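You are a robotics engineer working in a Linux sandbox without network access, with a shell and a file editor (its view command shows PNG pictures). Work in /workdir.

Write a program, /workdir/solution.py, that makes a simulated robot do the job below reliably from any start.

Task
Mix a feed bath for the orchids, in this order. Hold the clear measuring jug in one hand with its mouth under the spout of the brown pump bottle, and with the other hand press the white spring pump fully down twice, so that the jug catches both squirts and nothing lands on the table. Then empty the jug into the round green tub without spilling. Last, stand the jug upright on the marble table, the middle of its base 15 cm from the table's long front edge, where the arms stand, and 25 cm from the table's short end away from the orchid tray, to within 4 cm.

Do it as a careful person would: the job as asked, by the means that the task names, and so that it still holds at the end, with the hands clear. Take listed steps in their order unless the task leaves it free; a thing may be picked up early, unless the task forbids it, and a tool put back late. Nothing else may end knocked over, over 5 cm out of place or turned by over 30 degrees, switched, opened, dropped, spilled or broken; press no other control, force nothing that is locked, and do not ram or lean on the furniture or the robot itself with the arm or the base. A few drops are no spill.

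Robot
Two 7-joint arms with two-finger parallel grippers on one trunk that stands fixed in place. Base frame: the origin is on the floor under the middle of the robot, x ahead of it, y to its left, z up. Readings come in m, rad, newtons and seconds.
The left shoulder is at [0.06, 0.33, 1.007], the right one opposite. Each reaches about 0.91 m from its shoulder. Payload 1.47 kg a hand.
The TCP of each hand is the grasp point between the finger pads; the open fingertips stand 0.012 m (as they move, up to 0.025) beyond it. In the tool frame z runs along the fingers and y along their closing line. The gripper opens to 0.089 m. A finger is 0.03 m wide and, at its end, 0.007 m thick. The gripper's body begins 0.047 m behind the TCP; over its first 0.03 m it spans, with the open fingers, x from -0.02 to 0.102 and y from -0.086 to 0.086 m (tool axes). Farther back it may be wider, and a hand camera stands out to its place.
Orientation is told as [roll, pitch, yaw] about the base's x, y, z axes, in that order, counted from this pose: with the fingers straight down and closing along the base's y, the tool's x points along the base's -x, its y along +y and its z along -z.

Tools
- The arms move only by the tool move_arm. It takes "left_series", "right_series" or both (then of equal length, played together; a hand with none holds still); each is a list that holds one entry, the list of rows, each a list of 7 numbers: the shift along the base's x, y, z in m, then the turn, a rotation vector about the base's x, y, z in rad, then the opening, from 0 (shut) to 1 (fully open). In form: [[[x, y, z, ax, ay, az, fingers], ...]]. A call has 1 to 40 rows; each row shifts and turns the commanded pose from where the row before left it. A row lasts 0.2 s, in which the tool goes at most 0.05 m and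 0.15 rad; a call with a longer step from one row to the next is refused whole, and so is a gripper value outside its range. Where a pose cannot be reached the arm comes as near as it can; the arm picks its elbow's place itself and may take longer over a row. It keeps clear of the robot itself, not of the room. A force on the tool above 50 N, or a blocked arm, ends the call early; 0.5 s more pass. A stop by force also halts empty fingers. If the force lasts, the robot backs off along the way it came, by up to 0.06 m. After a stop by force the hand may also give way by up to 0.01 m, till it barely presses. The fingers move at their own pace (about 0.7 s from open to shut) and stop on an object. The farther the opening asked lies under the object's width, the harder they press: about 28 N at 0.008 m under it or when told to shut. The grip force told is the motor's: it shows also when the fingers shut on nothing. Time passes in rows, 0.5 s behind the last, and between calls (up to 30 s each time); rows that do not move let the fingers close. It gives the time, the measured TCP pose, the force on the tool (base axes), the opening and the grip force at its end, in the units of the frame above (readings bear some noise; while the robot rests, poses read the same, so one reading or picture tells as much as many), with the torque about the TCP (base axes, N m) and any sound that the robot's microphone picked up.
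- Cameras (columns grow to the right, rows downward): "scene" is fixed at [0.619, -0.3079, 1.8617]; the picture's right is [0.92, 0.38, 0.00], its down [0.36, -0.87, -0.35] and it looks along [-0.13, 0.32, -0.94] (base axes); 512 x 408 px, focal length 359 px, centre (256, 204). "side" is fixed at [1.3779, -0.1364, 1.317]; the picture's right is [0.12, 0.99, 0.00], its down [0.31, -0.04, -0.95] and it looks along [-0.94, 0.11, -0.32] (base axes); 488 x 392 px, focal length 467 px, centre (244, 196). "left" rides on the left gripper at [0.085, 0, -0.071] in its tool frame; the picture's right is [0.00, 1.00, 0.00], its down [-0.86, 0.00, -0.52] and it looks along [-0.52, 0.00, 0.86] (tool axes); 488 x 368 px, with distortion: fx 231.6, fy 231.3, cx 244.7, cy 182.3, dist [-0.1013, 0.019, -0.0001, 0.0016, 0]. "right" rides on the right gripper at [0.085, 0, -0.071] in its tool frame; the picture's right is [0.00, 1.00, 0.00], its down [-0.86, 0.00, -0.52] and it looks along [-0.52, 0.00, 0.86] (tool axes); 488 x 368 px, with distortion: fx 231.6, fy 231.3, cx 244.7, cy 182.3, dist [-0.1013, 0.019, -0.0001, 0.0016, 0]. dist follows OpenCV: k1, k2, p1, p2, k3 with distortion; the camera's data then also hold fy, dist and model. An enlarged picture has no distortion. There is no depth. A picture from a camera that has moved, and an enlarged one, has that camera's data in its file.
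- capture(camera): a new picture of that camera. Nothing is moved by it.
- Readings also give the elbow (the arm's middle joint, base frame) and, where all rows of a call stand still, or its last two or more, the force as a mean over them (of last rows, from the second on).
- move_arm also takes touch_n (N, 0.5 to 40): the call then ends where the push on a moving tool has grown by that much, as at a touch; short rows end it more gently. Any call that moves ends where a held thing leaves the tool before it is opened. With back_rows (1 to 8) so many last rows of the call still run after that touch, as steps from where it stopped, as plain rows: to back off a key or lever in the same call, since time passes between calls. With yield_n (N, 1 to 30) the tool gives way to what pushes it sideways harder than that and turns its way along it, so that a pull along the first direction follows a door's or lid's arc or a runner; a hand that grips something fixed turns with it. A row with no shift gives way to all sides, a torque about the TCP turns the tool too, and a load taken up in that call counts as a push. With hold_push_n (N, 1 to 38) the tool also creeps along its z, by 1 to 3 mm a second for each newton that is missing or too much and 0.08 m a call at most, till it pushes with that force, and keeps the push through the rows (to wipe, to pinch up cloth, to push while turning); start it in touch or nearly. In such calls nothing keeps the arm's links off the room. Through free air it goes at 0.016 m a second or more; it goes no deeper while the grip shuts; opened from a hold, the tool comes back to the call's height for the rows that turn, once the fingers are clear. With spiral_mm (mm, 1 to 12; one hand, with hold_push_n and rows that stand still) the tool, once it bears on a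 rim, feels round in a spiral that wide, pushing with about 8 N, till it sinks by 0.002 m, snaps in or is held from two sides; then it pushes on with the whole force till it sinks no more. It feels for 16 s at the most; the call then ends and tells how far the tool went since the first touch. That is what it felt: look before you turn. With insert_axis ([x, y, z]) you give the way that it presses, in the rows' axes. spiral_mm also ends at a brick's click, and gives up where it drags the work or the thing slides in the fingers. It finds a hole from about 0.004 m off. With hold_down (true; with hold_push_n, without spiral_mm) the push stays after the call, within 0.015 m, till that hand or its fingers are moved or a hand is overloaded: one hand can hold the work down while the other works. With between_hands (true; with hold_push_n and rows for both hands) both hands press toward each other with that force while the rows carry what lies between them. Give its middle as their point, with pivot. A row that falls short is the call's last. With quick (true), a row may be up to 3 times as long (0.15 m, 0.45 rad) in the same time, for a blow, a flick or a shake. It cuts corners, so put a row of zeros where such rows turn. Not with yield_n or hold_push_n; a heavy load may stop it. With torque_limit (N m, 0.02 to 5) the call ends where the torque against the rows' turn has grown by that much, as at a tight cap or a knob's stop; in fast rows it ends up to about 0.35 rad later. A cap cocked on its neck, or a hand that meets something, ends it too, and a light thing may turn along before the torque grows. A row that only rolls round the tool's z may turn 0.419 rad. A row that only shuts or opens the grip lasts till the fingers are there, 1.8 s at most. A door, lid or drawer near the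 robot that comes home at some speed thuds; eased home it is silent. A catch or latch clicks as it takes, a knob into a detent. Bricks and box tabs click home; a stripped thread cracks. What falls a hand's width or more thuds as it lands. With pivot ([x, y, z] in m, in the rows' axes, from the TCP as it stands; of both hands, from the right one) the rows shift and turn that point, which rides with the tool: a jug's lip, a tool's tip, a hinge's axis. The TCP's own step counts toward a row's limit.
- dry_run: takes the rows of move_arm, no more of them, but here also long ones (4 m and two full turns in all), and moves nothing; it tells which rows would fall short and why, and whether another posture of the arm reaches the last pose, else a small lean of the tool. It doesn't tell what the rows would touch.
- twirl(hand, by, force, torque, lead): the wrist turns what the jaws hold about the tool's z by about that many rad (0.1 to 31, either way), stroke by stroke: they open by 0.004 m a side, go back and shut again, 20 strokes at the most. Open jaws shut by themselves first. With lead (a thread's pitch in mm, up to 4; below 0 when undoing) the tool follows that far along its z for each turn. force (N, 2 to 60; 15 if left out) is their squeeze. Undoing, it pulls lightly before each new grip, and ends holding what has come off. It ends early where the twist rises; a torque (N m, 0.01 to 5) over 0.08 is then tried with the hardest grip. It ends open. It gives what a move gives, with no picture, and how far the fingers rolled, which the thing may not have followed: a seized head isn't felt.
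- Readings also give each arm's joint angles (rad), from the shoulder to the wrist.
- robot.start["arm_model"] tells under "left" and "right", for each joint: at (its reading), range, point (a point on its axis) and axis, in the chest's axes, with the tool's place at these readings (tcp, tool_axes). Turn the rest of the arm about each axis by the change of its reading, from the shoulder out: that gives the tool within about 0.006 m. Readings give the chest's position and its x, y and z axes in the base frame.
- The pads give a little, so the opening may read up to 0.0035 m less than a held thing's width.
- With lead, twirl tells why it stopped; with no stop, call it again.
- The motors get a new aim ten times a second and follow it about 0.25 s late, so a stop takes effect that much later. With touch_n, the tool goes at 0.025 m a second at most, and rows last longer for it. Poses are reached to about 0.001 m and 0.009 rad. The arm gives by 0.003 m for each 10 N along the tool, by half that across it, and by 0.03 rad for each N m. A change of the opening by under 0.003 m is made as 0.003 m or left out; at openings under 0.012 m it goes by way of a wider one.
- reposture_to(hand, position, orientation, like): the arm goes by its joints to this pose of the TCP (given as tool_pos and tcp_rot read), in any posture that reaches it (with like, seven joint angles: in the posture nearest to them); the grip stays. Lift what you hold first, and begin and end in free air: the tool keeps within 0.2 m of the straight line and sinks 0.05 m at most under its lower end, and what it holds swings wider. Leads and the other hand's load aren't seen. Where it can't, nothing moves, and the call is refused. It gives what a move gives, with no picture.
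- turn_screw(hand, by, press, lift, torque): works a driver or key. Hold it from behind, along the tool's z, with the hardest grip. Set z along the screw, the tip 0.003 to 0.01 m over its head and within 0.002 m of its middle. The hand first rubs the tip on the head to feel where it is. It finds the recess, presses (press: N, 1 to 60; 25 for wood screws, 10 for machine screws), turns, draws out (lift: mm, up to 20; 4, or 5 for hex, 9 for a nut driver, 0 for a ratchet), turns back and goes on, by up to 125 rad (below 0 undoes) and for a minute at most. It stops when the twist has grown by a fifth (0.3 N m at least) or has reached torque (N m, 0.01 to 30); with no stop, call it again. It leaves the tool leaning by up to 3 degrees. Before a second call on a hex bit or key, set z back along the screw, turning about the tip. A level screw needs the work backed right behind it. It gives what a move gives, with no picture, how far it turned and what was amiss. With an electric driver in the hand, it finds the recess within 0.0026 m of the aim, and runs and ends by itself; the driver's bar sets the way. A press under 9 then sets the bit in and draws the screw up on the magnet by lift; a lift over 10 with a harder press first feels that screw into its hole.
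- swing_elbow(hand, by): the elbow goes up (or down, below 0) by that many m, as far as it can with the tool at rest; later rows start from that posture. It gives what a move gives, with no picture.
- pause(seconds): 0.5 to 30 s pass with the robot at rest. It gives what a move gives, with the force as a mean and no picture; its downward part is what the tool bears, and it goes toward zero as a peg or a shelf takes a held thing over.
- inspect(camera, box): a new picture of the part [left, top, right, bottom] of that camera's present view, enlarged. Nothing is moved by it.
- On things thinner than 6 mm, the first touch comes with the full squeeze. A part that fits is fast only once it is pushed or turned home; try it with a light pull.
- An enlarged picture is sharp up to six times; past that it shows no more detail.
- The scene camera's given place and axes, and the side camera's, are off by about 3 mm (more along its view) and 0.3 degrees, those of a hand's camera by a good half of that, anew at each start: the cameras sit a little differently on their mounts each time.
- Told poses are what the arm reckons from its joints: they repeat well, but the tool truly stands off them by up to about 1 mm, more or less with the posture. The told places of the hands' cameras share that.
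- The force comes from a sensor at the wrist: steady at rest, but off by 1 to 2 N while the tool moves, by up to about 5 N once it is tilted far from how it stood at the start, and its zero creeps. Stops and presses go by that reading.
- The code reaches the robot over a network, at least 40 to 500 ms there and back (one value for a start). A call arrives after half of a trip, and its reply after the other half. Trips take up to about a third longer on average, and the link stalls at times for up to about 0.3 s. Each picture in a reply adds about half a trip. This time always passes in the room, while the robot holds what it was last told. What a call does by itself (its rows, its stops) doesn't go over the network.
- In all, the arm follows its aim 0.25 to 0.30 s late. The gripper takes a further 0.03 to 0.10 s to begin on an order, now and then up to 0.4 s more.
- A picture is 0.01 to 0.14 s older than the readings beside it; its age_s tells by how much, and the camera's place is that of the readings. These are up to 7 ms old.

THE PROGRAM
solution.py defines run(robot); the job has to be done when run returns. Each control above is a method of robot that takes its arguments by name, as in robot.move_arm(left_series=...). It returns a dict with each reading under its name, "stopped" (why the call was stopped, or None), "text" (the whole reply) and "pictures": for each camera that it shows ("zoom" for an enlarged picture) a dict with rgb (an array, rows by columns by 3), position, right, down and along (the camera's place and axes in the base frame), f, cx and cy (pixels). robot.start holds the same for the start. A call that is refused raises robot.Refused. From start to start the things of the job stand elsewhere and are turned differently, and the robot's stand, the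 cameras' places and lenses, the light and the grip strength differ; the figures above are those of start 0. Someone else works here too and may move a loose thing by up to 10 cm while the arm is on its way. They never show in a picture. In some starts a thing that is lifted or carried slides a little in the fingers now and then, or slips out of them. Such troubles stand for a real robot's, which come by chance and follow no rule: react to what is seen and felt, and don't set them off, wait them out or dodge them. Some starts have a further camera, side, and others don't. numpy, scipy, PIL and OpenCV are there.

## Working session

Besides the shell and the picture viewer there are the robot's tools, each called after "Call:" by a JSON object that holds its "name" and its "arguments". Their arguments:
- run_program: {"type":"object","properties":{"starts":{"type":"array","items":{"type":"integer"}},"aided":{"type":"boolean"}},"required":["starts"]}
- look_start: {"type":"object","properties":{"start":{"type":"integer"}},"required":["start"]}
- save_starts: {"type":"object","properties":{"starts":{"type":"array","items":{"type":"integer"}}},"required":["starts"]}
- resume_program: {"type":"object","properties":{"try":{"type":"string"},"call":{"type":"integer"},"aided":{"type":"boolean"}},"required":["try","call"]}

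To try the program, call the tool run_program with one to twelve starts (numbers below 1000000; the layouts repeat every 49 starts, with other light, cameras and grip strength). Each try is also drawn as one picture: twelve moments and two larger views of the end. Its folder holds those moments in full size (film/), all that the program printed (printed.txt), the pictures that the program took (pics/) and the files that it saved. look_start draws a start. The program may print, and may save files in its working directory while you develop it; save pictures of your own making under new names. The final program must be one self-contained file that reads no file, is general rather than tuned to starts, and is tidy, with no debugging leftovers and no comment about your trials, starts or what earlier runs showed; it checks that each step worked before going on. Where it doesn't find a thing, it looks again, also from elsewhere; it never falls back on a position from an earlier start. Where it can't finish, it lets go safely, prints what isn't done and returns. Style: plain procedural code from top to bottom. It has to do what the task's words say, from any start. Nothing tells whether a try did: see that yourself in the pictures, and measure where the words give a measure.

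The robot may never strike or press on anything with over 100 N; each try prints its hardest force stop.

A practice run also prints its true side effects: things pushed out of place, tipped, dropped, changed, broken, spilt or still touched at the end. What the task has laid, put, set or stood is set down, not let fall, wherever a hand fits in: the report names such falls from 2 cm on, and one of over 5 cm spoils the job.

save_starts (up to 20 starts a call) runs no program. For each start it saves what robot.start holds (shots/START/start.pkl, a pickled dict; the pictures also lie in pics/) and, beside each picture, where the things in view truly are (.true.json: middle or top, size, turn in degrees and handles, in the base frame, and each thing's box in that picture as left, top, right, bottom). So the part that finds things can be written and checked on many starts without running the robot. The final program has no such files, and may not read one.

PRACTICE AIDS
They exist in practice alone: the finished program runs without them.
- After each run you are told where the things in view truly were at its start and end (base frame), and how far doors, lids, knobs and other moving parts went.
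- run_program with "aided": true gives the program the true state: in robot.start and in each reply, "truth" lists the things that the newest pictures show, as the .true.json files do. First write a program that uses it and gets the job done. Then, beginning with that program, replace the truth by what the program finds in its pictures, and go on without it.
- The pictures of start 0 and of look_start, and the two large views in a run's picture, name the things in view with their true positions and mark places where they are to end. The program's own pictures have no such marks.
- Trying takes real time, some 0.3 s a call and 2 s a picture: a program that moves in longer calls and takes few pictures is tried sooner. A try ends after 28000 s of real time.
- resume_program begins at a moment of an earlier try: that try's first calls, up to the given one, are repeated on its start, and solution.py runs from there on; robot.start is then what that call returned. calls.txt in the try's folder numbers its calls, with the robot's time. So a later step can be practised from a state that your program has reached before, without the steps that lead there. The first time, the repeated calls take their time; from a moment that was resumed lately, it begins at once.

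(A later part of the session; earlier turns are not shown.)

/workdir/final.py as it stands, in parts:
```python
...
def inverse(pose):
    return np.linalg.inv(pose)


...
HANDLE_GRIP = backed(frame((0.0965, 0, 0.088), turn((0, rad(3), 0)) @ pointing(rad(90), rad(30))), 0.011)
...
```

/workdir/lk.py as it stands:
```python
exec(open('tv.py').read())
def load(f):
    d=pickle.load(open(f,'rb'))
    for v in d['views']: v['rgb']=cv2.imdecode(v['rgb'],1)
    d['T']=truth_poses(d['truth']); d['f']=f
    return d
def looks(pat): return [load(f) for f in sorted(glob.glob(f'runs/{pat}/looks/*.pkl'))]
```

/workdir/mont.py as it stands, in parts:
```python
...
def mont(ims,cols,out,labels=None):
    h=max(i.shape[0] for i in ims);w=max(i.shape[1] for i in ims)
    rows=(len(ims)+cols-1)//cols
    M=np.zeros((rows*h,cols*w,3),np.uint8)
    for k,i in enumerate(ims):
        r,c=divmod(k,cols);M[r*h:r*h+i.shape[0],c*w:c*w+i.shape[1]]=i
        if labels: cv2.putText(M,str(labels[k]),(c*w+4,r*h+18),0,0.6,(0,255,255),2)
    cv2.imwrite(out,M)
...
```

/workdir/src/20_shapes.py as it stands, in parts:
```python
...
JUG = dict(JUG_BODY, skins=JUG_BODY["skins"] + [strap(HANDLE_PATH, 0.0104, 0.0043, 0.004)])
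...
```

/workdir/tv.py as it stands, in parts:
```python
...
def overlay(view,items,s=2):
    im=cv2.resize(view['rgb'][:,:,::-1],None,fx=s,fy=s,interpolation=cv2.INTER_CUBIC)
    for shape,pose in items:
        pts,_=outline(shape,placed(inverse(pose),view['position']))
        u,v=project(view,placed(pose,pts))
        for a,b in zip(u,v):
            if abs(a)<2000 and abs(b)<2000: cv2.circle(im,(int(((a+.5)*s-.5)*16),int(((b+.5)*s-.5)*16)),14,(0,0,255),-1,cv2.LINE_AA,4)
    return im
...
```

View /workdir/v/z.png

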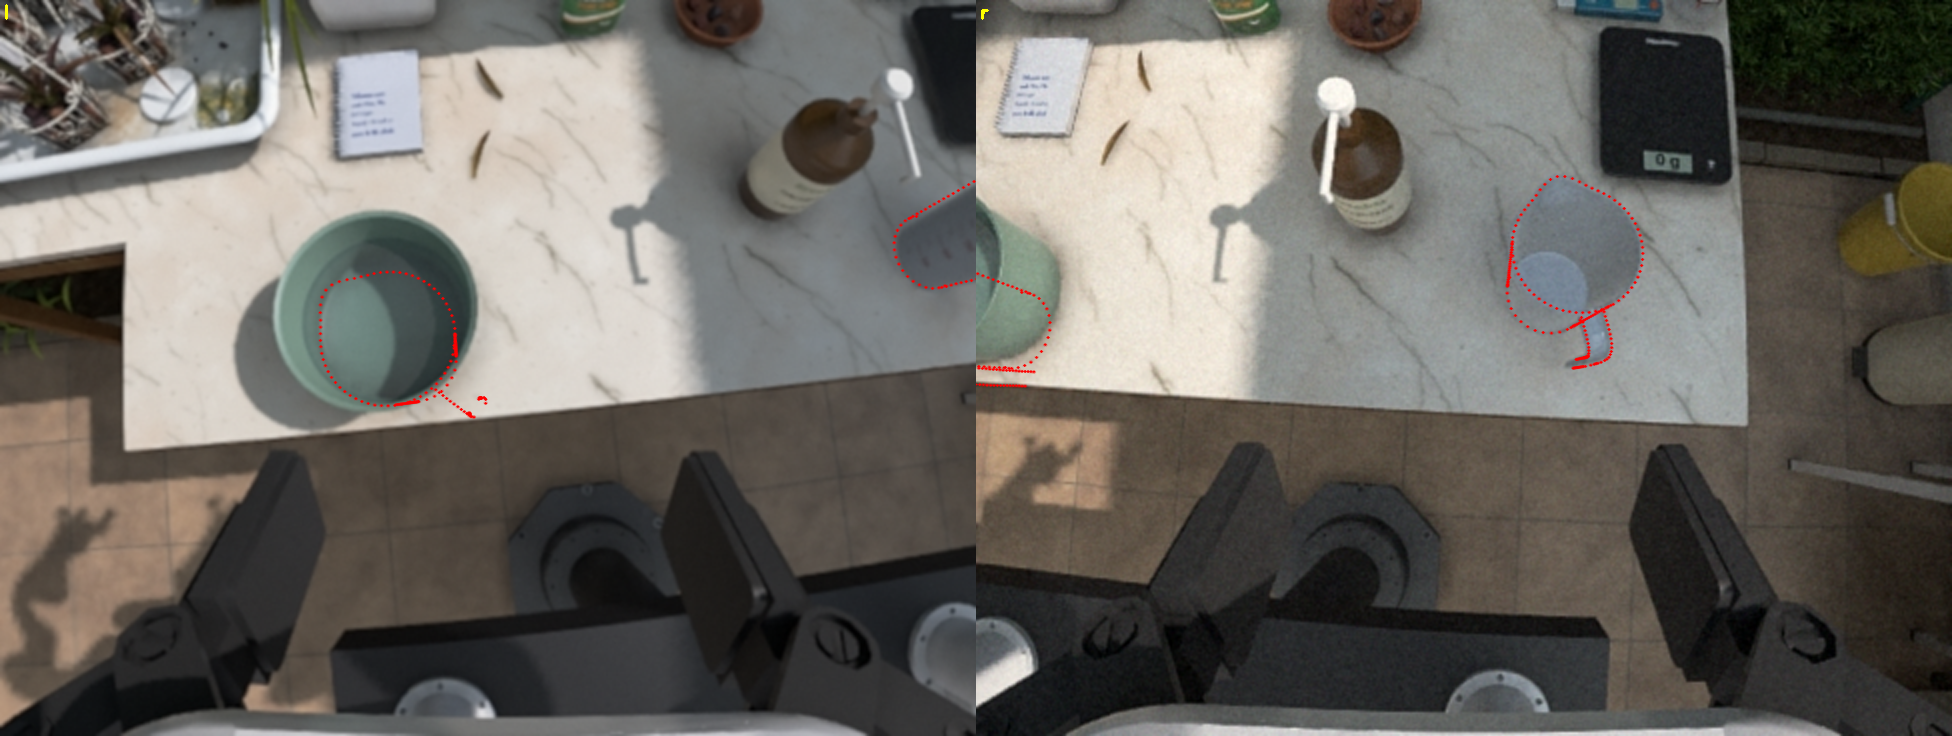

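```bash
cd /workdir; for r in 014_start24 014_start8 014_start5 014_start7 014_start15 014_start1 013_start13; do echo $r; grep " hold jug" runs/$r/log.txt | cut -c1-170 | head -14; done
```

```text
014_start24
[64 t=90.4]   hold jug (0.584,-0.258,-149,z13,tilt5) err(3,-13,-2) true z17 tilt0.0 m [0.66, 0.37] slide [-1.3 -6.6  2.9] [ 4.7 -2.1  0. ] 
[68 t=95.6]   hold jug (0.527,-0.114,-142,z11,tilt4) err(8,-8,-0) true z13 tilt0.0 m [0.63, 0.57] slide [ 0.4 -7.5  4.5] [4.  0.5 1.2] 
[85 t=123.8]   hold jug (0.526,-0.114,-142,z11,tilt4) err(8,-8,-0) true z13 tilt0.0 m [0.62, 0.58] slide [ 0.4 -7.1  4.4] [3.7 0.3 1. ] 
[104 t=152.3]   hold jug (0.518,-0.106,-142,z14,tilt0) err(-1,1,0) true z13 tilt0.0 m [0.61, 0.51] slide [-0.8 -3.4 -0.2] [-0.4 -0.   1.8] 
[112 t=166.4]   hold jug (0.612,0.265,-53,z7,tilt4) err(-1,14,-1) true z8 tilt2.0 m [0.64, 0.18] slide [ 5.2 -2.4 20.1] [ 1.1  3.3 -1.8] UPDATED
[118 t=173.3]   hold jug (0.616,0.241,-55,z106,tilt41) err(37,-36,-6) true z66 tilt43.0 m [0.49, 0.19] slide [ 8.  -3.5 21.7] [-2.6  2.6 -2.8] 
[126 t=204.8]   hold jug (0.607,0.237,-54,z18,tilt10) err(-4,-2,-2) true z9 tilt14.0 m [0.52, 0.09] slide [ 4.3 -6.5 16. ] [-9.4  1.2 -3.6] UPDATED
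014_start8
[32 t=49.2]   hold jug (0.514,-0.242,176,z16,tilt2) err(3,-7,-0) true z17 tilt1.0 m [0.63, 0.62] slide [ 1.5 -7.1  3.5] [1.9 0.8 1.1] 
[36 t=57.2]   hold jug (0.568,-0.162,-143,z14,tilt1) err(1,-2,-1) true z14 tilt1.0 m [0.62, 0.71] slide [-0.7 -4.5  0.4] [ 0.8 -0.3  1. ] 
[53 t=88.3]   hold jug (0.568,-0.162,-143,z14,tilt1) err(1,-2,-1) true z14 tilt1.0 m [0.62, 0.71] slide [-0.8 -4.6  0.5] [ 0.8 -0.2  1. ] 
[72 t=121.9]   hold jug (0.575,-0.163,-143,z12,tilt3) err(10,-3,-1) true z14 tilt1.0 m [0.65, 0.53] slide [ 2.2 -7.7  4.7] [2.3 1.1 1.1] 
[79 t=130.4]   hold jug (0.527,-0.112,-114,z14,tilt4) err(12,1,-2) true z18 tilt0.0 m [0.72, 0.5] slide [ 3.8 -4.3  8.7] [ 3.4  1.  -1.2] UPDATED
[85 t=138.7]   hold jug (0.499,-0.128,-117,z106,tilt40) err(-21,-45,-4) true z60 tilt41.0 m [0.69, 0.47] slide [ 4.2 -2.4 11.4] [-1.8  0.7 -3.4] 
[93 t=174.9]   hold jug (0.505,-0.107,-113,z17,tilt4) err(-0,4,-1) true z17 tilt6.0 m [0.66, 0.4] slide [ 3.9 -1.7 10.2] [-0.6  0.9 -2.6] 
[97 t=183.7]   hold jug (0.575,-0.358,-164,z16,tilt2) err(0,-5,-1) true z16 tilt6.0 m [0.66, 0.49] slide [ 1.9 -3.5  7.5] [ 2.  -0.7 -1.9] 
014_start5
[64 t=96.2]   hold jug (0.521,-0.233,-164,z16,tilt1) err(1,-5,-1) true z17 tilt0.0 m [0.57, 0.46] slide [-2.1 -5.2  2.6] [1.1 0.1 0.6] 
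[68 t=101.8]   hold jug (0.511,-0.047,-148,z10,tilt1) err(-3,3,1) true z8 tilt0.0 m [0.54, 0.67] slide [-2.6 -2.2  3.5] [-1.6 -0.2  1.6] 
[85 t=130.6]   hold jug (0.512,-0.046,-148,z10,tilt2) err(-2,3,1) true z8 tilt0.0 m [0.54, 0.68] slide [-2.5 -2.4  4.9] [-1.8  0.5  1.5] 
[104 t=160.8]   hold jug (0.510,-0.045,-149,z10,tilt2) err(-4,4,0) true z8 tilt0.0 m [0.54, 0.52] slide [-3.4 -1.2  3.9] [-2.6  0.3  0.9] 
[111 t=171.4]   hold jug (0.622,0.219,-74,z0,tilt5) err(18,4,-2) true z9 tilt2.0 m [0.62, 0.29] slide [ 2.2 -7.8 17.5] [ 4.1 -1.9 -1.2] UPDATED
[117 t=178.5]   hold jug (0.596,0.211,-76,z110,tilt36) err(17,-43,-5) true z69 tilt38.0 m [0.56, 0.21] slide [ 3.3 -5.1 17. ] [-0.1  1.5 -1.9] 
[125 t=210.0]   hold jug (0.590,0.229,-73,z24,tilt7) err(-0,16,-0) true z23 tilt9.0 m [0.57, 0.28] slide [ 6.4 -5.4 22.7] [ 0.3  3.  -2.1] UPDATED
[130 t=222.1]   hold jug (0.508,-0.242,-162,z28,tilt8) err(-7,6,-2) true z18 tilt9.0 m [0.52, 0.56] slide [-1.8  1.4  7.7] [-7.9 -0.1 -2.2] UPDATED
014_start7
[64 t=112.3]   hold jug (0.570,-0.205,-139,z16,tilt2) err(4,-2,-1) true z17 tilt0.0 m [0.6, 0.71] slide [-0.2 -4.2  2.9] [1.9 0.8 0.4] 
[68 t=119.2]   hold jug (0.574,-0.103,-150,z12,tilt3) err(6,-4,-0) true z12 tilt1.0 m [0.6, 0.62] slide [ 0.5 -2.6  5.2] [ 2.4  0.9 -0.6] 
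[85 t=152.3]   hold jug (0.573,-0.104,-150,z12,tilt3) err(5,-5,-0) true z12 tilt1.0 m [0.63, 0.65] slide [ 0.3 -3.1  5.4] [ 2.5  0.7 -0.4] 
[104 t=187.2]   hold jug (0.571,-0.102,-150,z11,tilt2) err(3,-3,0) true z12 tilt1.0 m [0.59, 0.54] slide [ 0.  -2.5  5. ] [ 1.5  0.2 -0. ] 
[111 t=197.1]   hold jug (0.543,-0.051,-107,z15,tilt4) err(8,-3,-2) true z18 tilt0.0 m [0.69, 0.35] slide [ 0.3 -2.2  4.7] [ 3.7 -1.3 -1.1] 
[117 t=205.6]   hold jug (0.535,-0.063,-105,z107,tilt40) err(-8,-49,-0) true z63 tilt39.0 m [0.7, 0.48] slide [ 1.1 -1.2  3.9] [ 2.3  0.6 -1.2] 
[125 t=243.4]   hold jug (0.539,-0.047,-108,z20,tilt3) err(6,4,-1) true z20 tilt0.0 m [0.65, 0.52] slide [1.7 1.8 3.5] [ 1.8  2.3 -2.3] 
[129 t=252.8]   hold jug (0.585,-0.314,-164,z16,tilt2) err(6,-1,-2) true z15 tilt1.0 m [0.58, 0.67] slide [2.1 2.2 6.6] [ 0.8  2.1 -3.1] 
014_start15
[64 t=92.0]   hold jug (0.540,-0.125,-156,z16,tilt3) err(-0,-10,-1) true z18 tilt1.0 m [0.64, 0.73] slide [-2.4 -6.3 -0.2] [ 3.3 -1.8  0.6] 
[68 t=95.5]   hold jug (0.572,-0.060,-146,z15,tilt3) err(4,-4,0) true z15 tilt0.0 m [0.66, 0.67] slide [-0.8 -6.5  1. ] [2.6 0.5 1.5] 
[85 t=123.4]   hold jug (0.572,-0.060,-146,z15,tilt3) err(5,-5,-0) true z15 tilt0.0 m [0.67, 0.64] slide [-0.1 -5.4  1.3] [3.1 0.4 0.8] 
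[104 t=151.5]   hold jug (0.568,-0.061,-147,z14,tilt2) err(1,-6,-2) true z14 tilt0.0 m [0.65, 0.45] slide [-2.  -5.1 -0.1] [ 1.9 -0.6  0.5] 
[111 t=160.6]   hold jug (0.548,0.095,-85,z16,tilt2) err(5,3,-0) true z17 tilt1.0 m [0.68, 0.35] slide [ 0.3 -5.4  5.4] [1.9 0.5 1.3] 
[117 t=166.7]   hold jug (0.551,0.077,-84,z107,tilt40) err(10,-48,-0) true z61 tilt40.0 m [0.68, 0.37] slide [ 0.5 -5.4  3.9] [2.1 0.3 0.3] 
[125 t=197.5]   hold jug (0.549,0.095,-85,z15,tilt1) err(7,3,-1) true z16 tilt2.0 m [0.69, 0.35] slide [ 1.  -7.   5.5] [1.6 0.4 1.1] 
[129 t=205.3]   hold jug (0.584,-0.267,-157,z16,tilt2) err(5,-7,-1) true z14 tilt2.0 m [0.65, 0.51] slide [-0.3 -6.8  3.3] [1.8 0.5 1.2] 
014_start1
[64 t=91.3]   hold jug (0.536,-0.035,-127,z22,tilt1) err(-3,2,1) true z20 tilt1.0 m [0.64, 0.64] slide [-2.2 -1.2 -1.3] [-1.   0.7  0.8] 
[68 t=96.2]   hold jug (0.563,-0.095,-149,z17,tilt1) err(-2,4,1) true z14 tilt1.0 m [0.62, 0.71] slide [-2.1 -1.  -2.5] [-0.6  0.5  0.9] 
[85 t=124.7]   hold jug (0.568,-0.104,-149,z15,tilt3) err(4,-5,1) true z14 tilt1.0 m [0.65, 0.59] slide [-1.6 -4.7  0.8] [3.2 0.3 0.9] 
[104 t=153.5]   hold jug (0.563,-0.095,-150,z17,tilt2) err(-2,3,0) true z14 tilt1.0 m [0.58, 0.49] slide [-3.1 -0.9 -0.6] [-1.1  1.1  0.3] 
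[111 t=163.0]   hold jug (0.580,0.052,-91,z15,tilt3) err(7,4,0) true z17 tilt0.0 m [0.66, 0.39] slide [ 0.1 -3.4  7.7] [ 2.3  2.1 -0.1] 
[117 t=169.3]   hold jug (0.576,0.031,-93,z104,tilt39) err(1,-50,-1) true z58 tilt39.0 m [0.68, 0.24] slide [-0.9 -0.4  9.1] [-1.3  1.1 -2.2] 
[125 t=199.9]   hold jug (0.577,0.047,-92,z10,tilt1) err(4,2,-0) true z9 tilt3.0 m [0.66, 0.25] slide [-0.3 -2.  12.1] [-0.1  1.4 -1.4] UPDATED
[129 t=208.8]   hold jug (0.579,-0.307,-162,z19,tilt1) err(1,-2,-1) true z17 tilt3.0 m [0.63, 0.51] slide [-0.9 -0.4 10.7] [-0.4  1.6 -2.5] 
013_start13
[31 t=42.7]   hold jug (0.542,-0.249,35,z18,tilt0) err(-1,2,-0) true z15 tilt1.0 m [0.79, 0.83] slide [ 1.  -2.3 -0.2] [0.1 0.2 1.2] 
[36 t=58.0]   hold jug (0.559,-0.247,-150,z16,tilt2) err(1,-4,-3) true z15 tilt1.0 m [0.79, 0.72] slide [-2.3 -1.9  0.1] [ 1.9  0.4 -0.4] 
[72 t=107.2]   hold jug (0.562,-0.250,-149,z14,tilt2) err(4,-3,-2) true z16 tilt1.0 m [0.71, 0.52] slide [ 0.1 -3.8  5.6] [ 1.7  0.8 -0.4] 
[77 t=112.2]   hold jug (0.561,-0.251,-148,z16,tilt3) err(4,-4,-1) true z16 tilt1.0 m [0.7, 0.68] slide [-0.9 -4.7  3.9] [2.5 1.  0.6] 
[81 t=117.2]   hold jug (0.631,-0.119,-121,z10,tilt2) err(1,-1,0) true z10 tilt1.0 m [0.77, 0.67] slide [-1.  -3.   5.3] [ 1.2  0.8 -2.6] 
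[98 t=146.0]   hold jug (0.632,-0.119,-121,z10,tilt2) err(1,-1,0) true z10 tilt1.0 m [0.76, 0.67] slide [-1.2 -3.1  5.4] [ 1.3  0.6 -2.5] 
[116 t=175.7]   hold jug (0.632,-0.118,-120,z11,tilt2) err(1,0,1) true z10 tilt1.0 m [0.75, 0.22] slide [-0.8 -3.5  5.5] [ 1.6  1.2 -2. ] 
[122 t=182.1]   hold jug (0.535,-0.149,-102,z18,tilt2) err(-1,2,1) true z15 tilt1.0 m [0.75, 0.43] slide [-0.2 -3.   5.8] [ 0.8  2.  -1.8] 
[127 t=188.6]   hold jug (0.524,-0.175,-108,z99,tilt39) err(-16,-48,-2) true z53 tilt39.0 m [0.74, 0.46] slide [ 0.8 -4.2 12.3] [-5.7  0.6 -4.7] UPDATED
[135 t=221.8]   hold jug (0.526,-0.148,-98,z22,tilt1) err(-1,1,1) true z21 tilt1.0 m [0.73, 0.45] slide [ 0.7 -5.2 13.1] [-5.3  2.2 -2.6] 
[139 t=230.5]   hold jug (0.626,-0.311,-158,z18,tilt1) err(-0,-2,-1) true z20 tilt1.0 m [0.7, 0.65] slide [ 0.  -5.2 12.4] [-5.6  0.9 -3.5] 
```

```bash
cd /workdir; cat > c10.py <<'E'
exec(open('lk.py').read())
ims=[];names=[]
for r,ns in (('014_start24',None),):
    L=[d for d in looks(r) if d['holder']=='left'][:6]
    for d in L:
        J=d['tools']['left']@inverse(HANDLE_GRIP)
        for v in d['views'][:2]:
            ims.append(overlay(v,[(JUG,J)],1));names.append(str(d['n']))
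mont(ims,4,'v/z.png',names)
E
python c10.py
```

```text
(no output)
```

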